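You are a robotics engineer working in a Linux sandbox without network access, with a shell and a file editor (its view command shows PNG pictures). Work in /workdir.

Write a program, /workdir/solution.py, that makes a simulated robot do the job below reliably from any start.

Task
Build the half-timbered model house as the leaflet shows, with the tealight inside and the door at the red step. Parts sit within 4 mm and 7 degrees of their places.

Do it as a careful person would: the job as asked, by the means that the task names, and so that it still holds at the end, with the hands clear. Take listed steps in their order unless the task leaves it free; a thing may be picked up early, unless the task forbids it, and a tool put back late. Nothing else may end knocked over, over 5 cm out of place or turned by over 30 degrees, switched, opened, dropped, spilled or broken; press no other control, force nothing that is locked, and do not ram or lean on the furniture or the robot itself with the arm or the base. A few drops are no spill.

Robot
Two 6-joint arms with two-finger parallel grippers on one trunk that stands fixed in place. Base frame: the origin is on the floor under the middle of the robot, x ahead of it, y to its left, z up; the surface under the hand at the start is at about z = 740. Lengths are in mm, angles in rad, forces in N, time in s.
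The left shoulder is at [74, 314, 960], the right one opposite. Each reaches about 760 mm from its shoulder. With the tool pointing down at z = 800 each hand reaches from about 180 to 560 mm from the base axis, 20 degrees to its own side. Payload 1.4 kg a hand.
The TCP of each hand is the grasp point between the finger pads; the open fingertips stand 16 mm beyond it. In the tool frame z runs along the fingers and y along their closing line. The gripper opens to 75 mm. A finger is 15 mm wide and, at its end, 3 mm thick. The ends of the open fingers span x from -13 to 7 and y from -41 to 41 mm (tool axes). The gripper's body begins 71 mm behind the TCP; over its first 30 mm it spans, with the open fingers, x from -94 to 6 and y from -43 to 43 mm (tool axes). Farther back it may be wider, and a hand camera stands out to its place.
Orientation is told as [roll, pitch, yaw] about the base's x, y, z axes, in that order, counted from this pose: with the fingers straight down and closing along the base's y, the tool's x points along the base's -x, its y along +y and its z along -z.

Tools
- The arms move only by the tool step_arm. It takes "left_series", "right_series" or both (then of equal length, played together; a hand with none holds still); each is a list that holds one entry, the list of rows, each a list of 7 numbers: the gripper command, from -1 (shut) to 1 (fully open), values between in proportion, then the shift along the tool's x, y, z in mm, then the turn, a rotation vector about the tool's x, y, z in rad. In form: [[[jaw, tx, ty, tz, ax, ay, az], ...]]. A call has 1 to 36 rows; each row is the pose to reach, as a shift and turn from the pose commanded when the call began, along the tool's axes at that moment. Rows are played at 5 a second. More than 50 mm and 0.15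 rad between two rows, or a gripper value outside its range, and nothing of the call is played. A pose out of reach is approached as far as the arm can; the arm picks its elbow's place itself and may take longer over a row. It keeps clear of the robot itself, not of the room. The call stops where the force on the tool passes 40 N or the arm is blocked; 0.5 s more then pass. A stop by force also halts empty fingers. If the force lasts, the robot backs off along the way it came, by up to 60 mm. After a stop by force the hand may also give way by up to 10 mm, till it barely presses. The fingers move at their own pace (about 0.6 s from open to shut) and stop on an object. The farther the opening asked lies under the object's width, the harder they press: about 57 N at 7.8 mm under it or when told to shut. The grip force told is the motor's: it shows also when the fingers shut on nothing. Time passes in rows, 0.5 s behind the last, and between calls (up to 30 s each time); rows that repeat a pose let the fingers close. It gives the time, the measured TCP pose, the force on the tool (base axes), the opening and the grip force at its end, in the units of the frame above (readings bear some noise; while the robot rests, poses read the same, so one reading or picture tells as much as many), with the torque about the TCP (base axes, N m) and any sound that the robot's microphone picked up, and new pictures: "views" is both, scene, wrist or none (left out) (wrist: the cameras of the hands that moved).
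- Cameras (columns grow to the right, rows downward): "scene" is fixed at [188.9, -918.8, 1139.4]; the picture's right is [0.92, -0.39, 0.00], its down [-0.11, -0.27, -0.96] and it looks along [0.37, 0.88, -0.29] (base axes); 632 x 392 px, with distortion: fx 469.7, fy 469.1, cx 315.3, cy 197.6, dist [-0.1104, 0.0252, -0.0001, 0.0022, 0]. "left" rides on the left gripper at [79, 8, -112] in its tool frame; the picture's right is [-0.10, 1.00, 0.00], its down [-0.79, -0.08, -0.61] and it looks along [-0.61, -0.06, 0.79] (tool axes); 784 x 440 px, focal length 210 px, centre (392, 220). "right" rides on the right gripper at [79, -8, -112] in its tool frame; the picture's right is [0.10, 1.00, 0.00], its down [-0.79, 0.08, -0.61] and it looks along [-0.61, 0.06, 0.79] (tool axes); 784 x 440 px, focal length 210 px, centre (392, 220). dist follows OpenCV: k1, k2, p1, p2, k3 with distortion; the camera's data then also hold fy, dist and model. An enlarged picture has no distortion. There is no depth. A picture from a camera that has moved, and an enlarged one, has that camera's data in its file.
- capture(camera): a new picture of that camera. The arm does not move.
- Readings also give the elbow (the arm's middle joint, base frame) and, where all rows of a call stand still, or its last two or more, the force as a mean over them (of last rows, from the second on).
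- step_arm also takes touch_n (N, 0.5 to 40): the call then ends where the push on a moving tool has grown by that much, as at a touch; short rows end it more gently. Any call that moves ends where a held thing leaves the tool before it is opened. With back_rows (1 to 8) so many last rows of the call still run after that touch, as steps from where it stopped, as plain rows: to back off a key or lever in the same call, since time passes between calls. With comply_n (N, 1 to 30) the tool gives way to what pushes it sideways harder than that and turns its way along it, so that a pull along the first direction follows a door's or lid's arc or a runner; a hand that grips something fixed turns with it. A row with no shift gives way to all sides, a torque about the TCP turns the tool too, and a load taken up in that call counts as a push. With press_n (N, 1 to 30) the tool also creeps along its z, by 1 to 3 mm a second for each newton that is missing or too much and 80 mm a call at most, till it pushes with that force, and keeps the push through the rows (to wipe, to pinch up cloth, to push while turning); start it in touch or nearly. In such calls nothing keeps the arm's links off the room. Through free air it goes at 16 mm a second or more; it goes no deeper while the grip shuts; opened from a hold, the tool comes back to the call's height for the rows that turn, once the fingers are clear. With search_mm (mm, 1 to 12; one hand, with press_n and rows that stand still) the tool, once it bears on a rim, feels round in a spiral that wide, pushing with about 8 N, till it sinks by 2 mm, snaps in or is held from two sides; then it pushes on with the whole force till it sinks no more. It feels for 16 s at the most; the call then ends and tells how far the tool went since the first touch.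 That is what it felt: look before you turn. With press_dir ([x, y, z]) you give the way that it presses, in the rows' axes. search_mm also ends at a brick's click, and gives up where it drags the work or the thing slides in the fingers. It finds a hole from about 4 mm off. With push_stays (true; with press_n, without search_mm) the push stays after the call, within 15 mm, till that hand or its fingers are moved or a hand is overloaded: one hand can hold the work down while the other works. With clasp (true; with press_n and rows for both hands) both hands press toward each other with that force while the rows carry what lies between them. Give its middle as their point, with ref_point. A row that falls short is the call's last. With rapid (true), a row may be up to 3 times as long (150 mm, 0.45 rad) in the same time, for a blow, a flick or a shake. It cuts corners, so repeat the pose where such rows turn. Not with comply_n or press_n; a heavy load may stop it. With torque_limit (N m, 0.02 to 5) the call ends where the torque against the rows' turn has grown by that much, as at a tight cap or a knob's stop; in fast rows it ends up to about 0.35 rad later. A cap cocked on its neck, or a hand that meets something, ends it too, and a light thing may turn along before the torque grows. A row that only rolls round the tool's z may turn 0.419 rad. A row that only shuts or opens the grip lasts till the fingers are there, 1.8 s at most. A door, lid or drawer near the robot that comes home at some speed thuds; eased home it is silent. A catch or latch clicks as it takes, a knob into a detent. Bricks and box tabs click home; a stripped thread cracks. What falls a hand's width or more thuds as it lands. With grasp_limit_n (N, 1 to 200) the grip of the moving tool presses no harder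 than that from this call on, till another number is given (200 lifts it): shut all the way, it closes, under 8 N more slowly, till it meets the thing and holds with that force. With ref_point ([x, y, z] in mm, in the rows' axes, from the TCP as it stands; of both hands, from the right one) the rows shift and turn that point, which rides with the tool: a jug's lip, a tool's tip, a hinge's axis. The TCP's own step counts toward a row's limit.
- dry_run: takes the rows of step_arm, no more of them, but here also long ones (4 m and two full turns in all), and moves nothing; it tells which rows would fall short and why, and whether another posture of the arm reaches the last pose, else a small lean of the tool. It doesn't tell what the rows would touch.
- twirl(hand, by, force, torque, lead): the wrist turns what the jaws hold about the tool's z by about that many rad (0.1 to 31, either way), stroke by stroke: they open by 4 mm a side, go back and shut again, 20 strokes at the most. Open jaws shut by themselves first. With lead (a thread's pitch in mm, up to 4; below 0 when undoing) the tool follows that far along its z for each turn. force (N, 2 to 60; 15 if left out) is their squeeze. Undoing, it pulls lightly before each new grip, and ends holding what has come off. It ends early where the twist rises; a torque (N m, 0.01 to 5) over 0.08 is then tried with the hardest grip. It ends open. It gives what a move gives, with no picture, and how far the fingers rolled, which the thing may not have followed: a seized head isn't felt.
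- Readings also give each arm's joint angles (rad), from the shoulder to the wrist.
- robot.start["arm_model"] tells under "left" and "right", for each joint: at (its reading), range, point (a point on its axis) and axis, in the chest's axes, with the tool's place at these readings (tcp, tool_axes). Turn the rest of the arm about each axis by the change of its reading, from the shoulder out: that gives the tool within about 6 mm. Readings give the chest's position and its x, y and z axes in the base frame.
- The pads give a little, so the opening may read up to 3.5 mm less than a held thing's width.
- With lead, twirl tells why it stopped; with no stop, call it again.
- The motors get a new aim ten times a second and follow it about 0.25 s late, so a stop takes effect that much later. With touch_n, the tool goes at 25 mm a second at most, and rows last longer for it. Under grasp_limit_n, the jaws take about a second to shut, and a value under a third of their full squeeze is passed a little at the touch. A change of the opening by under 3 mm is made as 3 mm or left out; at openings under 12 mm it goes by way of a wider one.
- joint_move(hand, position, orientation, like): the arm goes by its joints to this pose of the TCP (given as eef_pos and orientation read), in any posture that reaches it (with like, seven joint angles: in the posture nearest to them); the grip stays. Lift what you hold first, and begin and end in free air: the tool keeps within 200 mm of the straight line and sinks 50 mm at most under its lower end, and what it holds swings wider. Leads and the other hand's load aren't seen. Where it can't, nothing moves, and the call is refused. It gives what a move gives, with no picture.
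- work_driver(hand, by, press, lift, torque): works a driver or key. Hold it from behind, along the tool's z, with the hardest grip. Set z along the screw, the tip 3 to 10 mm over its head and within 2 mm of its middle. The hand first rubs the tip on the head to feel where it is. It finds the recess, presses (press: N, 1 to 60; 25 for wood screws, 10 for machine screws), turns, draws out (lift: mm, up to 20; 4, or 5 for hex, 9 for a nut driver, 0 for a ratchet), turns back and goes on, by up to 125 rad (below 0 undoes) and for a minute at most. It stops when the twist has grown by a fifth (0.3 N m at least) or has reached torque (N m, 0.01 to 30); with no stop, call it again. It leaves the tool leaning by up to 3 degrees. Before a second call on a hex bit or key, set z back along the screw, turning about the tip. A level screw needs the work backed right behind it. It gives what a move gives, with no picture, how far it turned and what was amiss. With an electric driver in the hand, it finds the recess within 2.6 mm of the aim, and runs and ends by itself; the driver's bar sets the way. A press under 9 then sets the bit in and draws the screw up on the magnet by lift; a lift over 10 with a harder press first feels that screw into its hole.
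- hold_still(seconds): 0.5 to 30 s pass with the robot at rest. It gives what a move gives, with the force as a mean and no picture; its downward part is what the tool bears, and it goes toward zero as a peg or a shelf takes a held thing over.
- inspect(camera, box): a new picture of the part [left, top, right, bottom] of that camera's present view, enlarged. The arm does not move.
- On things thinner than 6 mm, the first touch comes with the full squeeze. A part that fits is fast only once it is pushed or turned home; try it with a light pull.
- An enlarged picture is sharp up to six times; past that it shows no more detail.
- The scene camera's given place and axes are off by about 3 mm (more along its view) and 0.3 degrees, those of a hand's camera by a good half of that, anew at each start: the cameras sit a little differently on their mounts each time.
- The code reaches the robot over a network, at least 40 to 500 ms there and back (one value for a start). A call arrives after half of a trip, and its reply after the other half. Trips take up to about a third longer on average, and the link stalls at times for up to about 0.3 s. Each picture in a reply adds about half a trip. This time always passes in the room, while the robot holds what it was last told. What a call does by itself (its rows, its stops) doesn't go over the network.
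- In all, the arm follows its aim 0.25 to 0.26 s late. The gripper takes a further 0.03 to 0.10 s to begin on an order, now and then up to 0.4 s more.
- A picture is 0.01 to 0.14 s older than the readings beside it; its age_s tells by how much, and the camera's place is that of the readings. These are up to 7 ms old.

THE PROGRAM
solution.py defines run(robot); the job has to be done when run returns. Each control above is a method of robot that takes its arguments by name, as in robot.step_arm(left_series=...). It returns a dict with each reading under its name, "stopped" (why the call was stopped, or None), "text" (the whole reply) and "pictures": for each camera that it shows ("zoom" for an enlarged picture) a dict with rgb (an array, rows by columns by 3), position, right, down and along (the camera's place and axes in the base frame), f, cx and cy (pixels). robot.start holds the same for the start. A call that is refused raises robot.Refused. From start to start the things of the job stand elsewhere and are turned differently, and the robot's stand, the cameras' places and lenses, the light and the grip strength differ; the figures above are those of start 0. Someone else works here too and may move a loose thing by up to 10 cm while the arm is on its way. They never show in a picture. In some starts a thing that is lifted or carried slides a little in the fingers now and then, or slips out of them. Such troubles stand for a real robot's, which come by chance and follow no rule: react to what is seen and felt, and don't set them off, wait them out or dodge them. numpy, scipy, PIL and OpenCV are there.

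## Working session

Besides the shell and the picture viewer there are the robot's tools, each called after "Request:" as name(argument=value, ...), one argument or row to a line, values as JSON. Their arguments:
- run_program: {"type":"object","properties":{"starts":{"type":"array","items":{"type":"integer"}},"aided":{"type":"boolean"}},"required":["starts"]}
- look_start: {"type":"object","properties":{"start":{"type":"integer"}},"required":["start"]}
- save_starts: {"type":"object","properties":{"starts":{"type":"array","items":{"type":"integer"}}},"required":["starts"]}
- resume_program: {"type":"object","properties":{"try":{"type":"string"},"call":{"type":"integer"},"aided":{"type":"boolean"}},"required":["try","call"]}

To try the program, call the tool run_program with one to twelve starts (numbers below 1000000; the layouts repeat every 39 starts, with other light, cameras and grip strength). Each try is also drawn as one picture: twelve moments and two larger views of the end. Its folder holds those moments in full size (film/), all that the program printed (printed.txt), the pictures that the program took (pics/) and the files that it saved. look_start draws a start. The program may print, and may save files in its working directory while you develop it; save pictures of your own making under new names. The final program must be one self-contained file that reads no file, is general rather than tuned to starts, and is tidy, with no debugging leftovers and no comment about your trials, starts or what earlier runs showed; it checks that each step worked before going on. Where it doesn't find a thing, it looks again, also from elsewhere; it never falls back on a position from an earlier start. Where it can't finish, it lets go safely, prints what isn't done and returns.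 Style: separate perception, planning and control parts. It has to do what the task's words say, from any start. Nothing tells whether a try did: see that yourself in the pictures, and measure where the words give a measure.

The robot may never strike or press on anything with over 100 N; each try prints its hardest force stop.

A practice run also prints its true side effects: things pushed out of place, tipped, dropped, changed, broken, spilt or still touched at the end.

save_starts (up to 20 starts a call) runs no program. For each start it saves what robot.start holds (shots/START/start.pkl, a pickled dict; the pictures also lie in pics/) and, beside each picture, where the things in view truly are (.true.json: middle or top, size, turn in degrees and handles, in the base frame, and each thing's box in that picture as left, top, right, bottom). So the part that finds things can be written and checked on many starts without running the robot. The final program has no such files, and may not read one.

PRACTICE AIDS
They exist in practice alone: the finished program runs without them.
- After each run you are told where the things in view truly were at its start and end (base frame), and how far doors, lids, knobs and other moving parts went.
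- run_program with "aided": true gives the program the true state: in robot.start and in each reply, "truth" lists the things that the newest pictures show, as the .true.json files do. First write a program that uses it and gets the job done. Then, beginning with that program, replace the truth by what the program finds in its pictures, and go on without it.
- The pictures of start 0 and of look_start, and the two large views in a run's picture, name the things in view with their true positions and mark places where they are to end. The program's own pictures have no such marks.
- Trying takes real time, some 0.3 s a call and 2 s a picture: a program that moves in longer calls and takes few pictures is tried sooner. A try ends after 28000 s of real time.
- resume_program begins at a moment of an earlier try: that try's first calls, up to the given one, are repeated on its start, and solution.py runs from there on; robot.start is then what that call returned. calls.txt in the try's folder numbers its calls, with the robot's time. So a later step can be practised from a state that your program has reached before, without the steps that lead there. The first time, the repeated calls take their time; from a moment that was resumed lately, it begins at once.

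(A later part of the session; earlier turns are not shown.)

```bash
cd /workdir; cat src/56_shove.py src/57_site.py
```

```text
# ======================================================================
# Planning: shoving a thing over the table with the shut fingertips
# ======================================================================

SHOVE_LENGTHS = (40.0, 85.0)
SHOVE_SHARES = np.linspace(0, 1, 7)
SHOVE_GAP = 4.0  # from the fingertips to the wall before they push
YAW_STEPS = 48
TIPS = np.vstack([finger.outline[finger.outline[:, 2] > -35][::2, :3] for finger in FINGERS.values()])
SHOVE_TURNS = np.array([rot_y(-lean * DEG) @ rot_x(tilt * DEG) @ rot_z(roll * DEG) @ FINGERS_DOWN
                        for lean in range(-10, 71, 10) for tilt in (-20, 0, 20) for roll in range(-90, 91, 45)])


class Shoves:
    """Where each shove takes a kind of thing, in its own frame: positions as complex numbers, and yaws."""

    def __init__(self, kind):
        rows = [(point, heading, wall, length) for point, heading, wall in kind.shoves for length in SHOVE_LENGTHS]
        self.points, self.headings, self.walls, self.lengths = (np.array(column, float) for column in zip(*rows))
        radius = 0.85 * np.linalg.norm(kind.hull.high[:2])  # at which the table's friction acts
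        contacts, ways = self.points[:, 0] + 1j * self.points[:, 1], np.exp(1j * self.headings)
        spins = (contacts.conj() * ways).imag / radius ** 2 + 1e-9
        self.yaws = np.outer(spins * self.lengths / np.abs(ways + 1j * spins * contacts), SHOVE_SHARES)
        self.spots = (ways / (1j * spins))[:, None] * (np.exp(1j * self.yaws) - 1)

    def path(self, number):
        spots = self.spots[number]
        return pose(np.c_[spots.real, spots.imag, 0 * SHOVE_SHARES], rot_z(self.yaws[number]))


shoves_for = functools.cache(Shoves)


class Shove:
    """One hand's shove. The thing's path and the tool's poses are given in the thing's first frame."""

    def __init__(self, hand, thing, number, tools, tip, approach, retreat):
        shoves = shoves_for(thing.kind)
        self.hand, self.thing, self.path, self.on_top = hand, thing, shoves.path(number), shoves.walls[number] == 0
        self.tools, self.tip, self.approach, self.retreat = tools, tip, approach, retreat


def shove_tools(hand, thing, number):
    """For each turn of the tool: its poses along a shove, the same drawn back from the wall, and its touching point."""
    shoves = shoves_for(thing.kind)
    path, wall = thing.pose @ shoves.path(number), shoves.walls[number]
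    contacts = apply(path, shoves.points[number])
    ways = path[:, :3, :3] @ rot_z(shoves.headings[number])[:, 0]
    outward = contacts[0] - arm_base(hand.side)
    turns = rot_z(np.arctan2(outward[1], outward[0])) @ SHOVE_TURNS
    points = TIPS @ np.swapaxes(turns, 1, 2)
    lowest = points[..., 2].min(1)
    ahead = np.where(points[..., 2] < lowest[:, None] + max(wall, 0.7), points @ ways[0] * (wall > 0), -np.inf)
    touching = ahead > ahead.max(1, keepdims=True) - 1
    touch = (points * touching[..., None]).sum(1) / touching.sum(1)[:, None]
    tools = pose(contacts[:, None] - np.c_[touch[:, :2], lowest], turns)
    return tools, shifted(tools, 1.5 * UP - SHOVE_GAP * (wall > 0) * ways[:, None]), np.einsum("ni,nij->nj", touch, turns)


def rough_shove_costs(room, tools):
    costs = np.maximum(station_costs(room, tools[0], UP, 0), station_costs(room, tools[-1], UP, 0))
    return costs + 1.5 * (1 + tools[0, :, 2, 2]) / (1 - np.cos(45 * DEG))


def hand_for_shove(rooms, thing, number):
    """The best way to carry out a shove; None if neither hand can."""
    options = []
    for room in rooms:
        tools, apart, tips = shove_tools(room.hand, thing, number)
        costs = rough_shove_costs(room, tools)
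        options += [(costs[k], room, tools[:, k], apart[:, k], tips[k]) for k in np.flatnonzero(np.isfinite(costs))]
    for _, room, tools, apart, tip in sorted(options, key=lambda option: option[0])[:8]:
        if min(clearance(hand_bodies(0), tools, room.bodies), room.floor_clearance(hand_bodies(0)[2:], tools)) > 5:
            places = thing.pose @ shoves_for(thing.kind).path(number)
            legs = [empty_leg(room, Body(thing.kind.hull, places[k]), apart[k], [(0.0, 0.0)]) for k in (0, -1)]
            if np.isfinite(legs[0].cost + legs[1].cost):
                return Shove(room.hand, thing, number, inverse(thing.pose) @ np.r_[apart[:1], tools[1:]], tip, *legs)
    return None


class Leeway:
    """How much room a kind of thing has on the table, at each position and yaw."""

    def __init__(self, free, kind):
        corners = cv2.convexHull(np.float32(kind.hull.corners[:, :2]))[:, 0] @ (1, 1j)
        rim = np.concatenate([np.linspace(a, b, int(abs(b - a) / 16) + 2) for a, b in zip(corners, np.roll(corners, 1))])
        size, maps = int(np.abs(rim).max() / CELL) + 1, []
        for yaw in np.arange(YAW_STEPS) * 2 * np.pi / YAW_STEPS:
            cells, kernel = np.round(rim * np.exp(1j * yaw) / CELL) + size * (1 + 1j), np.zeros((2 * size + 1,) * 2, np.uint8)
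            kernel[cells.real.astype(int), cells.imag.astype(int)] = 1
            maps.append(cv2.erode(np.uint8(np.minimum(free, 255)), kernel))
        self.maps = np.array(maps)

    def at(self, spots, yaws):
        cells = cells_of(np.stack([spots.real, spots.imag], -1))
        steps = np.rint(yaws * YAW_STEPS / (2 * np.pi)).astype(int) % YAW_STEPS
        return self.maps[steps, cells[..., 0], cells[..., 1]].astype(float)


class Outcomes:
    """Places to which a few shoves bring a thing, each with its effort and the shoves that lead there."""

    def __init__(self, thing, leeway, firsts, rounds, region):
        shoves, self.thing = shoves_for(thing.kind), thing
        spots, yaws = np.array([complex(*thing.pose[:2, 3])]), np.array([yaw_of(thing.pose)])
        efforts, self.routes = np.zeros(1), np.full((1, rounds), -1)
        least_gap, frontier = min(leeway.at(spots, yaws)[0] - 3, 15), np.zeros(1, int)
        for step in range(rounds):
            parents, numbers = (grid.ravel() for grid in np.meshgrid(frontier, firsts if step == 0 else range(len(shoves.spots))))
            new_spots = spots[parents, None] + np.exp(1j * yaws[parents, None]) * shoves.spots[numbers, 2::2]
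            new_yaws = yaws[parents, None] + shoves.yaws[numbers, 2::2]
            gaps = leeway.at(new_spots, new_yaws).min(1)
            new_efforts = efforts[parents] + 0.5 + shoves.lengths[numbers] / 400 + np.maximum(30 - gaps, 0) / 40
            new_efforts += 1.0 * (shoves.walls[numbers] == 0)
            good = np.flatnonzero((gaps >= least_gap) & region(new_spots[:, -1]))
            good = good[np.argsort(new_efforts[good])]
            known, routes = len(spots), self.routes[parents[good]]
            routes[:, step] = numbers[good]
            spots, yaws, efforts = np.r_[spots, new_spots[good, -1]], np.r_[yaws, new_yaws[good, -1]], np.r_[efforts, new_efforts[good]]
            keys = np.round(spots / 16) + 100 * np.round(yaws % (2 * np.pi) / (8 * DEG))
            kept = np.sort(np.unique(keys, return_index=True)[1])
            spots, yaws, efforts, self.routes = spots[kept], yaws[kept], efforts[kept], np.r_[self.routes, routes][kept]
            frontier = np.random.default_rng(0).permutation(np.arange(known, len(kept)))[:1200]
        self.places = pose(np.c_[spots.real, spots.imag, np.full(len(spots), thing.pose[2, 3])], rot_z(yaws))
        self.efforts, self.gaps = efforts, leeway.at(spots, yaws)

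    def sweep(self, number):
        """The poses through which the thing passes on the way to one of the places."""
        places = [self.thing.pose]
        for shove in self.routes[number][self.routes[number] >= 0]:
            places += list(places[-1] @ shoves_for(self.thing.kind).path(shove)[2::2])
        return np.array(places)


def possible_shoves(rooms, thing):
    return {number: shove for number in range(len(shoves_for(thing.kind).spots))
            if (shove := hand_for_shove(rooms, thing, number))}


def plan_fetch(planner, thing):
    """A shove toward a place where a part is easier to take; None if there is none."""
    if thing.support is not None or thing.pose[2, 2] < 0.99 or not thing.kind.shoves:
        return None
    rooms = [planner.room(hand, [thing]) for hand in planner.world.hands]
    shoves = possible_shoves(rooms, thing)
    leeway = Leeway(planner.free_table(planner.standing([thing]), 0), thing.kind)
    outcomes = Outcomes(thing, leeway, np.array(list(shoves), int), 2, lambda spots: spots.real > 230)
    reach = np.min([np.hypot(*(outcomes.places[:, :2, 3] - arm_base(room.hand.side)[:2]).T) for room in rooms], 0)
    totals = outcomes.efforts + np.maximum(reach - 560, 0) / 60
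    singles = np.flatnonzero(outcomes.routes[:, 1] < 0)
    tried = np.unique(np.r_[0, singles[np.argsort(totals[singles])[:30]], np.argsort(totals + outcomes.efforts * -0.7)[:25]])
    totals = [totals[k] + min(12, *(Takings(room, thing.kind, outcomes.places[k], 0.0).least_cost() for room in rooms))
              for k in tried]
    return shoves.get(outcomes.routes[tried[np.argmin(totals)], 0])
# ======================================================================
# Planning: where the house is built, and where the cameras look from
# ======================================================================

HOUSE_ROOM = Shape([block(-115, 115, -90, 90, 0, 245, WOOD)])
DEMANDING = (PLASTER_PANEL, BRICK_PANEL, WINDOW_PANEL, DOOR_PANEL, FRAME, GABLE, RIDGE, ROOF)
CLEARING_COST = 3.0


@functools.cache
def seat_tools(kind):
    """For each seat of a kind: the grips with which the hand clears the house, and their tool poses over the seat."""
    grips, bodies, out = grips_for(kind), [], []
    for step in LEAFLET:
        bodies += [Body(each.hull, place) for each, place in step]
        for seat in (place for each, place in step if each is kind):
            others = [body for body in bodies if body.place is not seat]
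            ways = [(number, seat @ turn @ grips.tools[number]) for turn in kind.turns for number in np.flatnonzero(grips.usual)]
            numbers, tools = zip(*(way for way in ways
                                   if clearance(hand_bodies(grips.widths[way[0]] + 11), way[1][None], others) > 3))
            out.append((np.array(numbers), shifted(np.array(tools), seat[:3, 2] * (45 if kind is ROOF else free_height(kind.depth)))))
    return out


def site_costs(planner, sites):
    """How hard the house would be to build with the plinth at each site."""
    total = np.zeros(len(sites))
    for kind in DEMANDING:
        things = [thing for thing in planner.world.things if thing.kind is kind and thing.known]
        grips = grips_for(kind)
        over_table = apply(grips.tools, HAND_CORNERS)[..., 2].min(1) + kind.stand > 6
        anew = np.where(over_table, grips.costs + 2 * REGRASP_COST, np.inf)
        costs = np.full((len(sites), len(seat_tools(kind)), len(things)), 25.0)
        for hand, takings in zip(planner.world.hands, zip(*map(planner.takings, things))):
            taking = np.array([np.minimum(each.costs, anew) for each in takings])
            for seat, (numbers, tools) in enumerate(seat_tools(kind)):
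                setting = posture_costs(hand, sites[:, None] @ tools, 0.03)
                costs[:, seat] = np.minimum(costs[:, seat], (1.5 * setting[:, None] + taking[:, numbers]).min(-1))
        total += [matrix[linear_sum_assignment(matrix)].sum() for matrix in costs]
    return total


def best_sites(planner, plinth, shoves, without):
    """Some of the sites that shoves lead to, the best first: each with its cost, its first shove and the way there."""
    leeway = Leeway(planner.free_table(planner.standing([plinth] + without), 25), PLINTH)
    outcomes = Outcomes(plinth, leeway, np.array(list(shoves), int), 7,
                        lambda spots: (spots.real < max(450, plinth.pose[0, 3] + 20)) & (np.abs(spots.imag - 30) < 220))
    efforts = outcomes.efforts + np.maximum(45 - outcomes.gaps, 0) / 12
    luck = np.random.default_rng(0).gumbel(size=len(efforts))
    tried = np.r_[0, np.argsort(0.7 * efforts + np.abs(outcomes.places[:, 0, 3] - 310) / 25 - luck)[:250]]
    totals = efforts[tried] + site_costs(planner, outcomes.places[tried]) - 1.0 * (tried == 0)
    return [(totals[k], shoves.get(outcomes.routes[tried[k], 0]), outcomes.sweep(tried[k])) for k in np.argsort(totals)[:40]]


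def plan_site(planner, plinth):
    """The next step toward a site where the arms reach the whole house: a shove, a transfer that clears the way, or None."""
    shoves = possible_shoves([planner.room(hand, [plinth]) for hand in planner.world.hands], plinth)
    cost, shove, sweep = best_sites(planner, plinth, shoves, [])[0]
    loose = [thing for thing in planner.world.things if thing.support is None and thing.known and thing.kind.holds]
    options = []
    for free_cost, _, way in best_sites(planner, plinth, shoves, loose):
        in_the_way = [thing for thing in loose
                      if clearance([(PLINTH.hull, np.eye(4))], way[1:], [Body(thing.kind.hull, thing.pose)]) < NEAR] if len(way) > 1 else []
        if in_the_way:
            options.append((free_cost + CLEARING_COST * len(in_the_way), in_the_way, way))
    for free_cost, in_the_way, way in sorted(options, key=lambda option: option[0])[:3]:
        kept_free = [Body(PLINTH.hull, place) for place in way] + [Body(HOUSE_ROOM, way[-1])]
        transfer = free_cost < cost and planner.clearing(in_the_way[0], kept_free)
        if transfer:
            return transfer, way[-1]
    return shove, sweep[-1]


def viewpoint(room, cover, target, distance, elevation, penalty=None, seed=0):
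    """Joint angles from which the hand's camera has a free view of a point."""
    hand, rng, count = room.hand, np.random.default_rng(seed), 5000
    distances = distance * rng.uniform(0.8, 1.3, count)
    elevations = np.clip(elevation + rng.normal(0, 0.2, count), 0.25, 1.5)
    aside = rng.uniform((-0.6, 0.3), (0.6, 0.55), (count, 2))  # of the point in the picture, away from the fingers
    toward = rot_z(rng.uniform(-np.pi, np.pi, count)) @ rot_y(np.pi / 2 + elevations)
    turns = toward @ rot_z(np.pi / 2 + rng.normal(0, 0.7, count)) @ rot_y(aside[:, 0]) @ rot_x(-aside[:, 1])
    q = joints_for(pose(target - toward[:, :, 2] * distances[:, None], turns) @ inverse(hand.camera.place), hand.side)
    costs = 3 * np.log(distances / distance) ** 2 + 3 * (elevations - elevation) ** 2 + 0.3 * (q[:, 4] - np.pi / 2) ** 2
    near = joint_room(q) > 0.2
    q, costs = q[near], costs[near]
    costs += np.linalg.norm((q - hand.joints) * JOINT_WEIGHTS, axis=1) / 1500 + (0 if penalty is None else penalty(q))
    best = np.argsort(costs)[:150]
    best = best[room.headroom(q[best], cover) > 25] if len(best) else best
    return q[best[0]] if len(best) else None


def waiting_joints(room, house):
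    """A posture out of the other arm's way, with the house in view."""
    side = room.hand.side

    def in_the_way(q):
        points, _, tools = chain(q, side)
        spots = np.concatenate([points[:, 2:5], apply(tools, HAND_CORNERS), tools[:, None, :3, 3]], 1)
        return np.maximum(300 + side * spots[..., 1].T, 0).max(0) / 30 + np.maximum(tools[:, 0, 3] - 380, 0) / 100

    return viewpoint(room, cover_of(hand_bodies(FULL_OPENING)), apply(house, (0, 0, 125)), 450, 30 * DEG, in_the_way)
```

```bash
cd /workdir; cat src/60_control.py src/65_crew.py src/68_lookout.py
```

```text
# ======================================================================
# Control: moving the soft arms along planned ways
# ======================================================================

ROW_SHIFT, ROW_TURN, MOST_ROWS = 44.0, 0.13, 36
STIFFNESS = np.array([65.0, 75.0, 70.0, 40.0, 10.0, 10.0]) * 1000  # N mm for one rad
FRICTION = np.array([4.5, 15.0, 9.0, 5.0, 9.0, 8.0]) / 1000  # how far a joint lags its command
SHAKE = np.array([6.0, 16.0, -13.0, 8.0, 10.0, 8.0]) / 1000  # just frees every joint
DYING_SHAKE = np.array([2.2, -2.0, 1.8, -1.6, 1.4, -1.2, 1.0, 0.0])[:, None] * SHAKE
STRAIGHT_ELBOW = 0.34
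HARDEST_PUSH = 22.0


class Trouble(Exception):
    """A step didn't go as planned."""


class Dropped(Trouble):
    """A part has left the fingers."""


class Missing(Trouble):
    def __init__(self, thing):
        super().__init__(f"the {thing.kind.name} isn't where it was")
        self.thing = thing


def read_pose(reply, name):
    return pose(reply[name + "_eef_pos"], Rotation.from_euler("xyz", reply[name + "_orientation"]).as_matrix() @ FINGERS_DOWN)


def paced(path, side, pace):
    """Picks rows from a dense path of joint angles, easing in and out; at pace 1 they are the longest allowed."""
    tools = forward(path, side)
    shifts = np.linalg.norm(np.diff(tools[:, :3, 3], axis=0), axis=1)
    turns = np.linalg.norm(np.diff(tools[:, :3, :3], axis=0), axis=(1, 2)) * ROOT_HALF
    effort = np.r_[0, np.cumsum(np.maximum(shifts / ROW_SHIFT, turns / ROW_TURN) + 1e-9)]
    for count in itertools.count(1):
        steps = np.minimum(pace, 0.35 * np.minimum(np.arange(1, count + 1), np.arange(count, 0, -1)))
        if steps.sum() >= effort[-1]:
            marks = np.cumsum(steps) / steps.sum() * effort[-1]
            return np.stack([np.interp(marks, effort, column) for column in path.T], 1)


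def against_friction(start, rows):
    """Leads each joint by its lag, in the direction in which it is about to move."""
    before, after = np.vstack([start, start, rows])[:len(rows)], np.vstack([rows, rows[-1], rows[-1]])[2:]
    return rows + FRICTION * np.clip((after - before) / (0.3 * FRICTION), -1, 1)


def push_lead(joints, side, force, point=(0, 0, 0)):
    """How far the commands have to lead the joints for a point on the tool to push with a force."""
    lever = forward(joints, side)[:3, :3] @ point
    return tool_jacobian(joints, side).T @ np.r_[force, np.cross(lever, force)] / STIFFNESS


class Arm:
    """Commands one arm. Rows are joint angles as the motors read them; poses are true ones."""

    def __init__(self, robot, world, hand):
        self.robot, self.world, self.hand = robot, world, hand
        self.command, self.command_known = None, False
        self.jaw, self.support = FULL_OPENING, 0.4 * UP  # the force that makes up for the arm's sag
        self.take_in(robot.start)

    def take_in(self, reply):
        name = self.hand.name
        self.posture = reply[name + "_joint angles"]
        self.world.take_readings(self.hand, joints_for(read_pose(reply, name), self.hand.side), reply[name + "_width"])

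    def take_command(self):
        """Makes the present pose the commanded one, from which all rows count."""
        self.command = forward(self.hand.read_joints, self.hand.side)
        angles = Rotation.from_matrix(self.command[:3, :3] @ FINGERS_DOWN).as_euler("xyz")
        with contextlib.suppress(self.robot.Refused):
            self.take_in(self.robot.joint_move(hand=self.hand.name, position=self.command[:3, 3].tolist(),
                                               orientation=angles.tolist(), like=self.posture))
            self.command_known = True

    def send(self, tools, jaws, **options):
        """Has the tool go through poses as they are read, in as few calls as the limits allow."""
        while tools:
            series, last = [], self.command
            while tools and len(series) < MOST_ROWS and gap(self.command, last)[1] < 2.4:
                share = 1 / max(1.0, *np.divide(gap(last, tools[0]), (49.0, 0.147)))
                self.jaw = jaws[0] if share < 1 else jaws.pop(0)
                last = blend(last, tools[0], share) if share < 1 else tools.pop(0)
                series.append([float(2 * self.jaw / FULL_OPENING - 1), *pose_twist(inverse(self.command) @ last).tolist()])
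            try:
                reply = self.robot.step_arm(**{self.hand.name + "_series": [series]}, **options)
            except self.robot.Refused as refusal:
                raise Trouble(f"a move of the {self.hand.name} arm was refused: {refusal}") from None
            self.command = last
            self.take_in(reply)
            if reply["stopped"] or "out of reach" in reply["text"]:
                self.command, self.command_known = read_pose(reply, self.hand.name), False
                reason = reply["stopped"] or "out of reach"
                raise (Dropped if "left the tool" in reason else Trouble)(f"the {self.hand.name} arm stopped: {reason}")

    def play(self, rows, jaws=None):
        if not self.command_known:
            self.take_command()
        side, force = self.hand.side, self.support + UP * sum(thing.kind.weight for thing in self.world.riders(self.hand))
        rows = np.array([row + push_lead(row, side, force) for row in rows])
        rows[:, 2] = np.maximum(rows[:, 2], STRAIGHT_ELBOW)
        self.send(list(forward(rows, side)), [self.jaw] * len(rows) if jaws is None else jaws)

    def rows_for(self, tools):
        rows = self.hand.reading_for(joints_for(tools, self.hand.side))
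        if joint_room(rows).min() < -0.05:
            raise Trouble(f"the {self.hand.name} arm can't reach that far")
        return rows

    def travel(self, corners, opening=None):
        """Follows a path of true joint angles through free air."""
        path = np.vstack([np.linspace(a, b, 40) for a, b in zip(corners, corners[1:])])
        rows = paced(self.hand.reading_for(path), self.hand.side, 1.0)
        rows = np.vstack([against_friction(self.hand.read_joints, rows), rows[-1]])
        half = len(rows) // 2
        self.play(rows, [self.jaw] * half + [self.jaw if opening is None else opening] * (len(rows) - half))

    def straight_rows(self, tools, pace):
        rows, at = [], self.hand.pose
        for tool in tools:
            path = self.rows_for(np.array([blend(at, tool, share) for share in np.linspace(0, 1, 12)]))
            rows.append(against_friction(path[0], paced(path, self.hand.side, pace)))
            at = tool
        return np.vstack(rows), path[-1]

    def glide(self, *tools, pace=0.35):
        """Moves the tool along straight lines."""
        rows, end = self.straight_rows(tools, pace)
        self.play(np.vstack([rows, rows[-1], end]))

    def settle(self, tool, point=(0, 0, 0), within=1.0, pace=0.35, tries=3):
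        """Brings a point on the tool to rest at its place, shaking the joints free of their friction."""
        rows, end = self.straight_rows([tool], pace)
        for attempt in range(tries):
            lead_in = rows if attempt == 0 and gap(self.hand.pose, tool)[0] > 6 else np.zeros((0, 6))
            self.play(np.vstack([lead_in, end + DYING_SHAKE]))
            miss = apply(tool, point) - apply(self.hand.pose, point)
            self.support = np.clip(self.support + 0.05 * miss.clip(-3, 3), -2, 2)
            if np.linalg.norm(miss) < within:
                break

    def press(self, tools, forces, point=(0, 0, 0)):
        """Goes through poses and pushes, one for each row, with shaking joints."""
        rows = self.rows_for(np.array(tools)) + [push_lead(self.hand.joints, self.hand.side, force, point) for force in forces]
        self.play(np.vstack([rows + 1.3 * SHAKE * (-1.0) ** np.arange(len(rows))[:, None], rows[-1]]))

    def push(self, tools, tip, force, down):
        """Pushes a load along a path with a point of the tool, and fits the force to how far that lags."""
        self.press([tools[0]] * 4, np.outer([0.4, 0.8, 1, 1], -down * UP), tip)
        applied = 0.0
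        for before, tool in zip(tools, tools[1:]):
            way = unit((tool - before)[:3, 3] * (1, 1, 0))
            shares = np.linspace(0, 1, 4 + int(abs(force - applied) / 2))[1:]
            self.press([blend(before, tool, share) for share in shares],
                       np.outer(applied + shares * (force - applied), way) - down * UP, tip)
            lag = (apply(tool, tip) - apply(self.hand.pose, tip)) @ way
            applied, force = force, np.clip(force + 0.25 * lag, 0, HARDEST_PUSH)

    def relax(self):
        self.play([self.hand.read_joints] * 2)

    def set_jaw(self, opening, **options):
        """Opens or shuts the fingers while the arm stays as it is."""
        self.send([self.command] * 2, [opening] * 2, **options)
# ======================================================================
# Control: both arms, and their ways through free air
# ======================================================================


class Crew:
    def __init__(self, robot):
        self.world = world = World()
        self.arms = {hand: Arm(robot, world, hand) for hand in map(world.add_hand, ("left", "right"))}
        self.cameras = {hand: Camera(robot, world, hand) for hand in world.hands}
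        self.planner = Planner(world)

    def other(self, hand):
        return self.world.hands[1 - self.world.hands.index(hand)]

    def held(self, hand):
        return next(iter(self.world.riders(hand)), None)

    def cover(self, hand, opening=None):
        """Points that stand for the hand and what it holds."""
        movers = hand_bodies(hand.opening) + ([] if opening is None else hand_bodies(opening)[:2])
        return cover_of(movers + [(thing.kind.hull, thing.place) for thing in self.world.riders(hand)])

    def go_to(self, hand, joints, opening=None):
        room = self.planner.room(hand, other_joints=self.other(hand).joints)
        corners, _ = room.route(hand.joints, joints, self.cover(hand, opening))
        self.arms[hand].travel(corners, opening)

    def step_aside(self, hand):
        """Sends a hand to where it waits and watches."""
        if np.abs(hand.joints - self.planner.waiting[hand]).max() > 0.1:
            self.go_to(hand, self.planner.waiting[hand], None if self.held(hand) else FULL_OPENING)

    def choose_waiting(self, house):
        for hand in self.world.hands:
            joints = waiting_joints(self.planner.room(hand), house)
            self.planner.waiting[hand] = self.planner.waiting[hand] if joints is None else joints

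    @contextlib.contextmanager
    def way_out(self, hand, *tools):
        """On trouble in close quarters, the hand backs out through these poses."""
        try:
            yield
        except Trouble:
            with contextlib.suppress(Trouble):
                self.arms[hand].glide(*tools)
            raise
# ======================================================================
# Perception at work: finding the kit, and checking each step
# ======================================================================

SURVEY_POSES = [(-3 * DEG, 270, 1015), (25 * DEG, 370, 1105)]  # lean, reach and height of the tools
LOOK_SPOTS = [(x, y, TABLE_Z) for x in (620, 350) for y in (-400, -50, 100, 450)]
LOOSE_KINDS = (PLINTH, PANEL_RACK, POST_RACK, FRAME, ROOF, ROOF, GABLE, GABLE, RIDGE, CHIMNEY, TEALIGHT)
UNSEEN = pose((0, 0, -5000))
IN_RACK = spread(0.4, 0.4, 0.2, 1 * DEG, 1 * DEG, 2 * DEG)
SEATED = spread(0.6, 0.6, 0.2, 0.5 * DEG, 0.5 * DEG, 1.5 * DEG)
FLAT = spread(0, 0, 0.3, 0.1 * DEG, 0.1 * DEG, 0)
SEARCH_RADIUS = 160.0


def sliding(thing, shift, turn):
    """The doubt that comes of sliding over the table, in the thing's axes."""
    axes = adjoint(pose(rotation=thing.pose[:3, :3].T))
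    return axes @ spread(shift, shift, 0, 0, 0, turn) @ axes.T


def between_pads(thing, shift, turn, across=0.0, tilt=0.0):
    """The doubt that comes of sliding between the fingers, in the thing's axes."""
    axes = adjoint(inverse(thing.place) @ pose((0, 0, PAD)))
    return axes @ spread(shift, across, shift, tilt, turn, tilt) @ axes.T


def corners_of(thing):
    return apply(thing.pose, thing.kind.hull.corners)


def base_of(thing):
    """The thing that stands on the table, with this one on it."""
    return thing if thing.support is None else base_of(thing.support)


def offset_between(kind, place, other):
    """How far the middle of a thing lies from where it would at another pose, and how far it is turned."""
    middle = pose(kind.shape.middle)
    distance, angle = min((gap(place @ middle, other @ turn @ middle) for turn in kind.turns), key=lambda each: each[1])
    if kind.shape.round_about_z:
        angle = np.arccos(min(1.0, place[:3, 2] @ other[:3, 2]))
    return distance, angle


class Lookout:
    def __init__(self, crew):
        self.crew, self.world, self.cameras, self.sight = crew, crew.world, crew.cameras, Sight(crew.world)
        for kind in LOOSE_KINDS:
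            thing = self.world.add_thing(kind, None, UNSEEN, ON_TABLE)
            for racked, place in RACKED.get(kind, ()):
                self.world.add_thing(racked, thing, place, IN_RACK)

    def survey(self):
        """Finds the kit on the table; looks from more places for what doesn't show at first."""
        planner, views = self.crew.planner, []
        for lean, reach, height in SURVEY_POSES:
            for hand, arm in self.crew.arms.items():
                tool = pose(arm_base(hand.side) * [1, 1, 0] + (reach, 0, height), rot_y(-lean) @ FINGERS_DOWN)
                arm.travel([hand.joints, joints_for(tool, hand.side)])
                views.append(self.cameras[hand].wide_view())
                planner.waiting[hand] = hand.joints
        missing = [thing for thing in self.world.things if thing.support is None and not self.sight.find(views, thing)]
        planner.ground = Ground(self.sight, views)
        for spot in LOOK_SPOTS:
            if missing and (view := self.view_from_afar(np.array(spot))):
                views.append(view)
                missing = [thing for thing in missing if not self.sight.find([view], thing)]
                planner.ground = Ground(self.sight, views)

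    def view_from_afar(self, spot, turn=0):
        """A view of the table round a spot, from a new place for each turn; None if no hand gets there."""
        hands = sorted(self.world.hands, key=lambda hand: hand.side * spot[1])
        for hand in hands[::-1] if turn % 2 else hands:
            room = self.crew.planner.room(hand)
            joints = viewpoint(room, self.crew.cover(hand), spot, 380, 50 * DEG, seed=turn)
            if joints is not None:
                self.crew.step_aside(self.crew.other(hand))
                self.crew.go_to(hand, joints)
                return self.view_round(hand, spot)
        return None

    def view_round(self, hand, spot):
        return self.cameras[hand].view_of(np.c_[circle(SEARCH_RADIUS, *spot[:2], 8), np.full(8, TABLE_Z + 20)], 0)

    def search(self, thing, rests=None):
        """Looks for a thing near where it was, and then all over the table."""
        was = thing.pose[:3, 3]

        def near(spots):
            return np.linalg.norm(spots - was[:2], axis=1) < SEARCH_RADIUS

        looks = [(np.array(spot), 0, in_work_area) for spot in LOOK_SPOTS]
        if thing.known:
            if self.sight.find([self.view_round(hand, was) for hand in self.world.hands], thing, near, rests):
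                return
            looks = [(np.r_[was[:2], TABLE_Z], turn, near) for turn in range(3)] + looks
        for spot, turn, allowed in looks:
            view = self.view_from_afar(spot, turn)
            if view and self.sight.find([view], thing, allowed, rests):
                return
        self.world.reset(thing, None, UNSEEN, ON_TABLE)

    def locate(self, hand, thing, leeway=(10, 7 * DEG)):
        """Measures a thing that a hand works on; tells whether it is there, or None if it is hidden."""
        base = base_of(thing)
        view = self.cameras[hand].view_of(np.vstack([corners_of(thing), corners_of(base)]), 10 + leeway[0])
        there = self.sight.follow(view, base, sliding(base, *leeway))
        if there and base is not thing:
            self.sight.follow(view, thing, least=0.3)
        return there

    def sight_work(self, hand, thing, goal, close):
        """Measures a held part against the place where it goes, with both cameras."""
        support, corners = goal.support, thing.kind.hull.corners
        foot = corners[corners[:, 2] < 20]
        points = np.vstack([apply(thing.pose, foot if close else corners), apply(goal.pose @ pose((0, 0, goal.depth)), foot)])
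        view = self.cameras[hand].view_of(points if close or support is None else np.vstack([points, corners_of(support)]),
                                          35 if close else 10)
        if support is not None and self.sight.follow(view, support, sliding(support, 8, 5 * DEG)) is False and not close:
            raise Missing(support)
        found = self.sight_part(view, thing, goal, between_pads(thing, 4, 8 * DEG))
        if not found:
            found = self.sight.follow(view, thing, between_pads(thing, 9, 22 * DEG))
        if goal.final:
            view = self.cameras[self.crew.other(hand)].view_of(np.vstack([points, corners_of(support)]), 10)
            found = self.sight.follow(view, support) and self.sight_part(view, thing, goal) or found
        if found is False:
            raise Trouble(f"the {thing.kind.name} doesn't show in the hand")

    def sight_part(self, view, thing, goal, leeway=None):
        for carrier in self.world.carriers(thing.kind) if goal.final else ():
            self.sight.follow(view, carrier)
        return self.sight.follow(view, thing, leeway)

    def confirm(self, hand, thing, goal):
        """Looks whether a part that was let go stands at its goal."""
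        support = goal.support
        self.world.loosen(thing, spread([1.0] * 3, [1.5 * DEG] * 3))
        points = np.vstack([corners_of(thing), corners_of(support)])
        view = self.cameras[hand].view_of(points)
        self.sight.follow(view, support, sliding(support, 8, 5 * DEG))
        found = self.sight.follow(view, thing, spread([3] * 3, [5 * DEG] * 3))
        if goal.final:
            view = self.cameras[self.crew.other(hand)].view_of(points)
            found = self.sight.follow(view, support) and self.sight.follow(view, thing) or found
        if not found:
            raise Missing(thing)
        distance, angle = offset_between(thing.kind, thing.pose, goal.pose)
        if distance > 3.3 or angle > 6 * DEG:
            raise Trouble(f"the {thing.kind.name} stands {distance:.1f} mm and {angle / DEG:.0f} degrees off")
        self.world.absorb(thing, support, inverse(support.pose) @ self.world.seat_pose(thing.kind, goal), np.linalg.inv(SEATED))
```

```bash
cd /workdir; cat src/70_skills.py src/80_job.py; cat dev/hook.py dev/shoves.py build.sh
```

```text
# ======================================================================
# Control: shoving a thing, taking a part, and setting it into its place
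# ======================================================================

GENTLE_GRIP, FULL_GRIP = 15, 200
DABS = 12


class Insertion:
    """Lowers a held part into its seat, dabbing until it finds the way in."""

    def __init__(self, crew, hand, thing, goal):
        self.world, self.arm, self.thing, self.goal = crew.world, crew.arms[hand], thing, goal
        self.way_in = np.r_[ENTRY_SHIFTS.get(thing.kind, (0, 0)), 0.0] if goal.final else np.zeros(3)
        self.aside, self.trim = self.way_in, np.zeros(3)  # in x, y and yaw: where it aims, and what the arm needs on top
        self.rng = np.random.default_rng(0)

    @property
    def offset(self):
        return inverse(self.world.seat_pose(self.thing.kind, self.goal)) @ self.thing.pose

    @property
    def height(self):
        return self.offset[2, 3]

    @property
    def foot(self):
        return apply(self.thing.place, (0, 0, self.thing.kind.hull.low[2]))

    def tool_at(self, height):
        x, y, yaw = self.aside + self.trim
        return self.world.seat_pose(self.thing.kind, self.goal) @ flat_pose(x, y, height, yaw) @ inverse(self.thing.place)

    def hover(self, height, **options):
        self.arm.settle(self.tool_at(height), self.foot, **options)

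    def lower(self, heights, force=0.0):
        forces = np.outer(np.linspace(0, force, len(heights)), -self.goal.pose[:3, 2])
        self.arm.press([self.tool_at(height) for height in heights], forces, self.foot)
        self.world.loosen(self.thing, between_pads(self.thing, 0.3, 0.4 * DEG))
        for touched in self.world.carriers(self.thing.kind):
            self.world.loosen(touched, spread(0.15, 0.15, 0, 0.15 * DEG, 0.15 * DEG, 0.1 * DEG))
        if self.goal.support is not None:
            self.world.loosen(self.goal.support, sliding(self.goal.support, 0.2, 0.1 * DEG))

    def dab(self, attempt):
        """Comes down lightly on the rim, a little elsewhere each time; tells whether the part went past it."""
        rim = self.goal.depth
        if attempt:
            miss = np.r_[self.offset[:2, 3], yaw_of(self.offset)] - self.aside
            self.trim = np.clip(self.trim - 0.4 * miss, (-2.5, -2.5, -0.03), (2.5, 2.5, 0.03))
            self.aside = self.way_in + self.rng.uniform(-1, 1, 3) * (1, 1, 0.008) * min(0.3 * (attempt - 1), 2.2)
        top, bottom = max(rim, min(self.height, rim + 2)) + 4, max(rim - 5, -1.5)
        self.lower(np.r_[top, top, top, np.linspace(top, bottom, 9)[1:], bottom, bottom])
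        return self.height < max(rim - 2.6, 1.8)

    def sink(self):
        """Follows the guides down; tells whether the part is near enough home to be let go."""
        stride, force = 6.0, 0.0
        while self.height > 1.5 and force < 4:
            before = self.height
            self.lower(np.linspace(before, max(before - stride, -1.5), 7)[1:], force)
            if self.height < before - min(0.3 * stride, 0.5 * before):
                stride = 16.0
            else:
                stride, force = 6.0, force + 1.5
        if self.height > min(0.35 * self.goal.depth + 0.5, 7):
            return False
        self.aside = self.aside - 1.2 * self.way_in
        self.lower(np.linspace(self.height, -1.5, 6), 1.5)
        return True


class Builder:
    def __init__(self, crew, lookout):
        self.crew, self.lookout, self.world, self.arms = crew, lookout, crew.world, crew.arms

    def check_place(self, hand, thing, must_show):
        before = thing.pose
        there = self.lookout.locate(hand, thing)
        if there is False or must_show and not there:
            raise Missing(base_of(thing))
        distance, angle = offset_between(thing.kind, thing.pose, before)
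        if distance > 14 or angle > 10 * DEG:
            raise Trouble(f"the {base_of(thing).kind.name} stands elsewhere now")

    def reach_for(self, hand, thing, station, approach):
        """Brings the tool to a pose that is given in a thing's frame."""
        arm, way = self.arms[hand], approach.corners[-1]
        self.crew.step_aside(self.crew.other(hand))
        self.crew.go_to(hand, joints_for(shifted(thing.pose @ station, way), hand.side), approach.opening)
        self.check_place(hand, thing, True)
        above = shifted(thing.pose @ station, way)
        with self.crew.way_out(hand, above):
            arm.glide(above, shifted(thing.pose @ station, unit(way) * 6))
            self.check_place(hand, thing, False)
            arm.settle(thing.pose @ station, within=2.0, tries=2)

    def shove(self, shove):
        """Pushes a thing over the table with the shut fingers, and looks where it has got to."""
        hand, thing, arm = shove.hand, shove.thing, self.arms[shove.hand]
        self.reach_for(hand, thing, shove.tools[0], shove.approach)
        first, heavy = thing.pose, thing.kind is PLINTH
        tools = first @ shove.tools
        with contextlib.suppress(Trouble):
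            arm.push(tools, shove.tip, 2.5 if shove.on_top else 0.9 * thing.kind.weight, 3.0 if heavy or shove.on_top else 0.7)
        arm.relax()
        start, end, tip = (apply(tool, shove.tip) for tool in (tools[0], tools[-1], hand.pose))
        share = np.clip((tip - start) @ (end - start) / ((end - start) @ (end - start)), 0, 1.3)
        self.world.reset(thing, None, first @ blend(np.eye(4), shove.path[-1], share), sliding(thing, 4, 4 * DEG) + FLAT)
        apart = shifted(hand.pose, 3 * UP + SHOVE_GAP * unit((tools[-2] - tools[-1])[:3, 3]) * (not shove.on_top))
        arm.glide(apart, shifted(apart, shove.retreat.corners[-1]))
        if not self.lookout.locate(hand, thing, (12, 14 * DEG)):
            raise Missing(thing)

    def take(self, thing, taking):
        """Grips a part and lifts it into free air."""
        hand, arm = taking.hand, self.arms[taking.hand]
        self.reach_for(hand, thing, taking.station, taking.approach)
        arm.set_jaw(0, grasp_limit_n=GENTLE_GRIP if thing.kind is TEALIGHT else FULL_GRIP)
        if not max(taking.width - 5.5, 1.0) < hand.opening < taking.width + 3:
            arm.set_jaw(taking.approach.opening)
            arm.glide(shifted(hand.pose, taking.approach.corners[-1]))
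            self.world.loosen(base_of(thing), sliding(base_of(thing), 4, 4 * DEG))
            raise Trouble(f"the fingers missed the {thing.kind.name}")
        if thing.support is not None:
            self.world.loosen(thing.support, sliding(thing.support, 1.0, 0.5 * DEG))
        self.world.hand_over(thing, hand)
        self.centre_in_hand(thing, taking)
        self.gripped = hand.opening
        arm.glide(*(shifted(hand.pose, corner) for corner in taking.lift.corners))
        self.check_grip(hand)

    def centre_in_hand(self, thing, taking):
        """The closing fingers have centred the part and set it square between them."""
        slack = gap(taking.grip, taking.station)[1] > 1e-3
        if slack:
            thing.place = inverse(taking.grip) @ taking.station @ thing.place
        self.world.loosen(thing, between_pads(thing, 2.5 if slack else 0.7, (4 if slack else 1) * DEG, 5, 5 * DEG))
        information = np.linalg.inv(between_pads(thing, 300, 3, 0.3, 0.5 * DEG))
        self.world.absorb(thing, taking.hand, inverse(taking.grip), information)

    def check_grip(self, hand):
        if hand.opening < max(self.gripped - 5.0, 1.0):
            raise Dropped(f"the {self.crew.held(hand).kind.name} has left the fingers")

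    def set_down(self, thing, setting):
        """Carries a held part to its goal and lets it go there."""
        hand, goal, arm = setting.hand, setting.goal, self.arms[setting.hand]
        self.crew.step_aside(self.crew.other(hand))
        self.crew.go_to(hand, joints_for(shifted(goal.pose @ inverse(thing.place), setting.entry.corners[-1]), hand.side))
        self.check_grip(hand)
        self.lookout.sight_work(hand, thing, goal, False)
        with self.crew.way_out(hand, *(shifted(goal.pose @ inverse(thing.place), corner) for corner in setting.entry.corners)):
            self.insert(hand, thing, goal, setting.entry)
        arm.relax()
        arm.set_jaw(setting.retreat.opening)
        self.world.hand_over(thing, goal.support)
        arm.glide(shifted(hand.pose, setting.retreat.corners[-1]))
        if goal.support is None:
            place = flat_pose(*thing.pose[:2, 3], goal.pose[2, 3], yaw_of(thing.pose))
            self.world.reset(thing, None, place, sliding(thing, 2, 2 * DEG) + FLAT)
        else:
            self.lookout.confirm(hand, thing, goal)
            thing.seat = goal if goal.final else None

    def insert(self, hand, thing, goal, entry):
        insertion = Insertion(self.crew, hand, thing, goal)
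        if goal.depth > 50:
            self.arms[hand].settle(shifted(insertion.tool_at(0), entry.corners[-1]), insertion.foot, 1.5)
        insertion.hover(goal.depth + 2 * ENTRY_GAP, tries=1)
        if goal.support is None:
            return insertion.lower(np.linspace(4, -1.5, 7), 1.0)
        for attempt in range(DABS):
            self.lookout.sight_work(hand, thing, goal, True)
            self.check_grip(hand)
            if insertion.dab(attempt) and insertion.sink():
                return
            if insertion.height < goal.depth - 6:
                self.arms[hand].glide(insertion.tool_at(goal.depth + ENTRY_GAP))
        raise Trouble(f"the {thing.kind.name} doesn't go into its place")
# ======================================================================
# The job: the leaflet's steps in their order, and what to do when one goes wrong
# ======================================================================

MOST_SITE_STEPS = 16
PATIENCE = 10  # so many steps in a row may pass without a part being built in


class Job:
    def __init__(self, robot):
        self.crew = Crew(robot)
        self.world, self.planner = self.crew.world, self.crew.planner
        self.lookout = Lookout(self.crew)
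        self.builder = Builder(self.crew, self.lookout)
        self.plinth = self.world.things[0]
        self.goals = [(kind, Goal(self.plinth, place, kind.depth, True)) for step in LEAFLET for kind, place in step]

    def open_goals(self):
        filled = [(thing.kind, thing.seat.place) for thing in self.world.things if thing.built]
        return [(kind, goal) for kind, goal in self.goals
                if not any(other is kind and gap(place, goal.place)[0] < 1 for other, place in filled)]

    def attempt(self, step, *arguments):
        """Does a step; after trouble, finds out where things are."""
        try:
            try:
                return step(*arguments)
            except Dropped as trouble:
                print(f"Setback: {trouble}.")
                self.find_dropped()
            except Missing as trouble:
                print(f"Setback: {trouble}.")
                self.lookout.search(trouble.thing)
        except Trouble as trouble:
            print(f"Setback: {trouble}.")
        return None

    def find_dropped(self):
        for hand in self.world.hands:
            if thing := self.crew.held(hand):
                self.world.hand_over(thing, None)
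                self.lookout.search(thing)

    def carry_out(self, move):
        if isinstance(move, Shove):
            self.builder.shove(move)
        else:
            self.builder.take(move.thing, move.taking)
            self.builder.set_down(move.thing, move.setting)

    def bring_plinth_near(self):
        for _ in range(MOST_SITE_STEPS):
            if not self.plinth.known or any(map(self.crew.held, self.world.hands)):
                break
            move, site = plan_site(self.planner, self.plinth)
            self.crew.choose_waiting(site)
            if move is None:
                break
            self.attempt(self.carry_out, move)

    def put_away(self, hand, goals):
        """Sets down a part that is still in a hand: at one of the goals, or else on a rest."""
        thing = self.crew.held(hand)
        setting = self.planner.setting_for(hand, thing, [each for goal in goals for each in goal.variants(thing.kind)])
        setting = setting or self.planner.setting_for(hand, thing, self.planner.rests_for(thing, self.planner.standing()))
        if setting is None:
            raise Trouble(f"there is no way to set the {thing.kind.name} down")
        self.builder.set_down(thing, setting)

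    def advance(self, kind, goals, idle):
        """Does the next move toward having a part of this kind built in."""
        for hand in self.world.hands:
            if self.crew.held(hand):
                return self.put_away(hand, goals if self.crew.held(hand).kind is kind and idle % 3 != 2 else [])
        things = [thing for thing in self.world.things if thing.kind is kind and not thing.built]
        for thing in [self.plinth] + things:
            if not thing.known:
                raise Missing(base_of(thing))
        transfer = self.planner.next_transfer(things, goals)
        if transfer is None or transfer.taking.cost > 5:
            fetches = (plan_fetch(self.planner, thing) for thing in (things if transfer is None else [transfer.thing]))
            transfer = next(filter(None, fetches), transfer)
        if transfer is None:
            raise Trouble(f"there is no way to build the {kind.name} in")
        self.carry_out(transfer)

    def build(self):
        idle, least = 0, len(self.goals)
        while (left := self.open_goals()) and idle < PATIENCE:
            kind = left[0][0]
            self.attempt(self.advance, kind, [goal for each, goal in left if each is kind], idle)
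            idle, least = (0, len(self.open_goals())) if len(self.open_goals()) < least else (idle + 1, least)

    def finish(self):
        for hand in self.world.hands:
            if self.crew.held(hand):
                self.attempt(self.put_away, hand, [])
        for hand in self.world.hands:
            self.attempt(self.crew.step_aside, hand)
        left = self.open_goals()
        print("Not built in: " + ", ".join(kind.name for kind, _ in left) + "." if left else "The house is built.")


def run(robot):
    cv2.setNumThreads(1)
    job = Job(robot)
    job.lookout.survey()
    job.bring_plinth_near()
    job.build()
    job.finish()
# ---------------- development only: logging ----------------
import pickle as _pickle, time as _time, traceback as _tb, os as _os, builtins as _bi
class _P(_pickle.Pickler):
    def persistent_id(s,o): return o.name if isinstance(o,Kind) else '#'+o.__name__ if isinstance(o,type) and o.__module__==Kind.__module__ else None
class _Dev: t=0.0; n=0; pics=0; calls=[]; builder=None; out=None; snap=True; truth=None; said=[]
def _tr(*a):
    _Dev.out.write(f'{_Dev.t:6.1f} c{_Dev.n:<4d}'+' '.join(str(x) for x in a)+'\n'); _Dev.out.flush()
def print(*a): _tr('PRINT',*a); _Dev.said.append(f'{_Dev.t:.0f}s '+' '.join(map(str,a)))
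def _v(x,d=1): return '['+' '.join(f'{a:.{d}f}' for a in x)+']'
def _tw(T): t=pose_twist(T); return _v(t[:3])+_v(t[3:]/DEG)
def _f(p): return '(%.0f,%.0f,%.0f y%.0f)'%(*p[:3,3],yaw_of(p)/DEG)
class _Proxy:
    def __init__(s,r): s._r=r; s.start=r.start; s.Refused=r.Refused
    def __getattr__(s,name):
        def call(**k):
            try: r=getattr(s._r,name)(**k)
            except s.Refused as e: _tr('REFUSED',name,e); raise
            _Dev.n+=1; _Dev.t=r.get('time_s',_Dev.t)
            if r.get('truth'): _Dev.truth=r['truth']
            if r.get('stopped'): _tr('STOPPED',r['stopped'])
            snd=[l for l in r.get('text','').split('\n') if 'sound' in l.lower() or 'heard' in l.lower()]
            if snd: _tr('SOUND',snd)
            if name=='inspect': _Dev.last=r['pictures']['zoom']
            _Dev.calls.append(dict(n=_Dev.n,name=name,args=k,reply={a:b for a,b in r.items() if a!='pictures'}))
            return r
        return call
def _wrap(cls,name,before=None,after=None):
    f=getattr(cls,name)
    def g(*a,**k):
        if before: before(*a,**k)
        r=f(*a,**k)
        if after: after(r,*a,**k)
        return r
    setattr(cls,name,g)
def _snap(v,c,box):
    _Dev.pics+=1
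    if _Dev.snap:
        _os.makedirs('snap',exist_ok=True); d=dict(_Dev.last); d['rgb']=cv2.imencode('.png',d['rgb'],[cv2.IMWRITE_PNG_COMPRESSION,1])[1]
        with open(f'snap/{_Dev.n:04d}.pkl','wb') as f: _P(f).dump((c.world,c.hand.name,d,_Dev.truth))
    _tr('  view',c.hand.name,f'zoom {v.picture.f/210:.1f}')
_wrap(Camera,'view',after=_snap)
_wrap(Arm,'send',after=lambda r,a,*x,**k:_Dev.calls[-1].update(side=a.hand.name,command=joints_for(a.command,a.hand.side),read=a.hand.read_joints,true=a.hand.joints,sag=a.support))
def _fit(fit,s,v,t,cov=None):
    if _Dev.job.planner.ground is not None:
        _tr(f'    fit {t.kind.name} q{fit.quality:.2f} n{fit.count}',_tw(inverse(t.pose)@v.hand.camera.pose@fit.place),'' if cov is None else 'wide')
_wrap(Sight,'fit',after=_fit)
_wrap(Arm,'settle',after=lambda r,a,tool,point=(0,0,0),*x,**k:_tr('  settle miss',_v(apply(a.hand.pose,point)-apply(tool,point)),_v(rot_log(a.hand.pose[:3,:3]@tool[:3,:3].T)/DEG),'sag',_v(a.support)))
def _pressed(r,a,tools,force,point=(0,0,0)):
    rep=_Dev.calls[-1]['reply']; _Dev.calls[-1]['press']=force
    if not _Dev.job.crew.held(a.hand): _tr('  push',_v(force[-1]),'miss',_v(apply(a.hand.pose,point)-apply(tools[-1],point)),_v(rot_log(a.hand.pose[:3,:3]@tools[-1][:3,:3].T)/DEG,0),'F',rep[a.hand.name+'_force'])
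_wrap(Arm,'press',after=_pressed)
_wrap(Insertion,'lower',after=lambda r,i,h,f=0:_tr('  press',len(h),f'to {h[-1]:.1f} f{f}',_tw(i.offset),'aim',_v(i.aside[:2]),_v(i.trim[:2]),'w',i.arm.hand.opening))
_wrap(Arm,'set_jaw',after=lambda r,a,o,**k:_tr('  jaw',f'{o:.0f} ->',a.hand.opening,'grip',_Dev.calls[-1]['reply'].get(a.hand.name+'_grasp_force')))
_wrap(Arm,'glide',after=lambda r,a,*t,**k:_tr('  glide miss',_v(a.hand.pose[:3,3]-t[-1][:3,3]),'w',a.hand.opening))
_wrap(Arm,'travel',after=lambda r,a,c,*x,**k:_tr('  travel',a.hand.name,len(c),_v(a.hand.pose[:3,3],0),'w',a.hand.opening))
_wrap(Room,'route',after=lambda r,*a:r[1]>0 and _tr('  ROUTE DIP %.0f'%r[1]))
_wrap(Job,'__init__',after=lambda r,b,robot:setattr(_Dev,'job',b))
def _dump(name):
    j=_Dev.job; g=j.planner.ground; o,g.outlooks=g.outlooks,None
    with open(name,'wb') as f: _P(f).dump((j.world,g))
    g.outlooks=o
def _surveyed(r,b):
    _tr('SURVEY',*[t.kind.name[:6]+_f(t.pose) for t in b.world.things if t.support is None]); _dump('world.pkl')
_wrap(Lookout,'survey',after=_surveyed)
_wrap(Lookout,'search',before=lambda l,t,*a:_tr('SEARCH',t.kind.name,_f(t.pose)),after=lambda r,l,t,*a:_tr('FOUND',t.kind.name,_f(t.pose),'up',_v(t.pose[2,:3])))
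def _sh(b,s): _Dev.meant=s.thing.pose@s.path[-1]; _tr('SHOVE',s.thing.kind.name,s.hand.name,_f(s.thing.pose),'->',_f(_Dev.meant),f'lean {np.arccos(-s.tools[0][2,2])/DEG:.0f}','top' if s.on_top else '')
_wrap(Builder,'shove',before=_sh,after=lambda r,b,s:_tr('SHOVED',_f(s.thing.pose),'off',_v((s.thing.pose-_Dev.meant)[:2,3],0),'%.0f'%(yaw_of(inverse(_Dev.meant)@s.thing.pose)/DEG)))
_wrap(Builder,'take',before=lambda b,t,k:_tr('TAKE',t.kind.name,k.hand.name,_f(t.pose),f'cost {k.cost:.1f} lean {np.arccos(-(t.pose@k.station)[2,2])/DEG:.0f} slack {gap(k.grip,k.station)[1]/DEG:.0f}','grip',_v(apply(k.grip,(0,0,PAD))),f'cpu {_time.process_time():.0f}'))
_wrap(Builder,'set_down',before=lambda b,t,s:_tr('SET',t.kind.name,_f(s.goal.pose),f'cost {s.cost:.1f} lean {np.arccos(-(s.goal.pose@inverse(t.place))[2,2])/DEG:.0f}','' if s.goal.final else 'REST'),after=lambda r,b,t,s:_tr('DONE',t.kind.name,_tw(inverse(s.goal.pose)@t.pose)))
_wrap(Lookout,'sight_work',after=lambda r,b,h,t,g,*a:_tr('  work',_tw(inverse(b.world.seat_pose(t.kind,g))@t.pose),'seat',_v((inverse(g.pose)@b.world.seat_pose(t.kind,g))[:2,3]),'sd',_v(np.sqrt(np.diag(b.world.doubt(t,g.support)))*[1,1,1,57,57,57],2)))
def _state(j,*a):
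    """the state before each move, for resume_program"""
    _os.makedirs('state',exist_ok=True); g=j.planner.ground; g.outlooks=None
    arms={h.name:{k:v for k,v in vars(a).items() if k not in('robot','world','hand')} for h,a in j.crew.arms.items()}
    cams={h.name:(c.mount,c.full.f,c.full.centre,c.full.size) for h,c in j.crew.cameras.items()}
    with open(f'state/{_Dev.n:04d}.pkl','wb') as f: _P(f).dump((j.world,None if _Dev.ground_saved else g,j.planner.waiting,arms,cams))
    _Dev.ground_saved=True
_Dev.ground_saved=False
_wrap(Job,'attempt',before=_state)
_run=run
def run(robot):
    _Dev.out=open('trace.txt','w')
    try: _run(_Proxy(robot))
    except Exception: _tr(_tb.format_exc()); _Dev.said.append(_tb.format_exc()[-400:])
    finally:
        _pickle.dump(_Dev.calls,open('calls.pkl','wb'))
        _tr('END'); _bi.print(f'built {sum(t.built for t in _Dev.job.world.things)} t {_Dev.t:.0f} pics {_Dev.pics} cpu {_time.process_time():.0f}',' | '.join(_Dev.said).replace('Setback: the ','')[-330:])
def _build(j):
    for t in j.world.things:
        if t.support is None and t.kind.holds and t.known:
            for _ in range(4):
                c=min(x.least_cost() for x in j.planner.takings(t)); _tr('COST',t.kind.name,_f(t.pose),f'{c:.1f}')
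                sh=c>3 and plan_fetch(j.planner,t)
                if not sh: break
                j.attempt(j.carry_out,sh)
Job.build=_build
Job.finish=lambda j:None
#!/bin/bash
# ./build.sh [extra dev files...]  -> solution.py
cd /workdir; : > solution.py; first=1
for f in src/*.py "$@"; do [ $first = 1 ] || printf '\n\n' >> solution.py; first=0; cat $f >> solution.py; done
python3 -m py_compile solution.py
```

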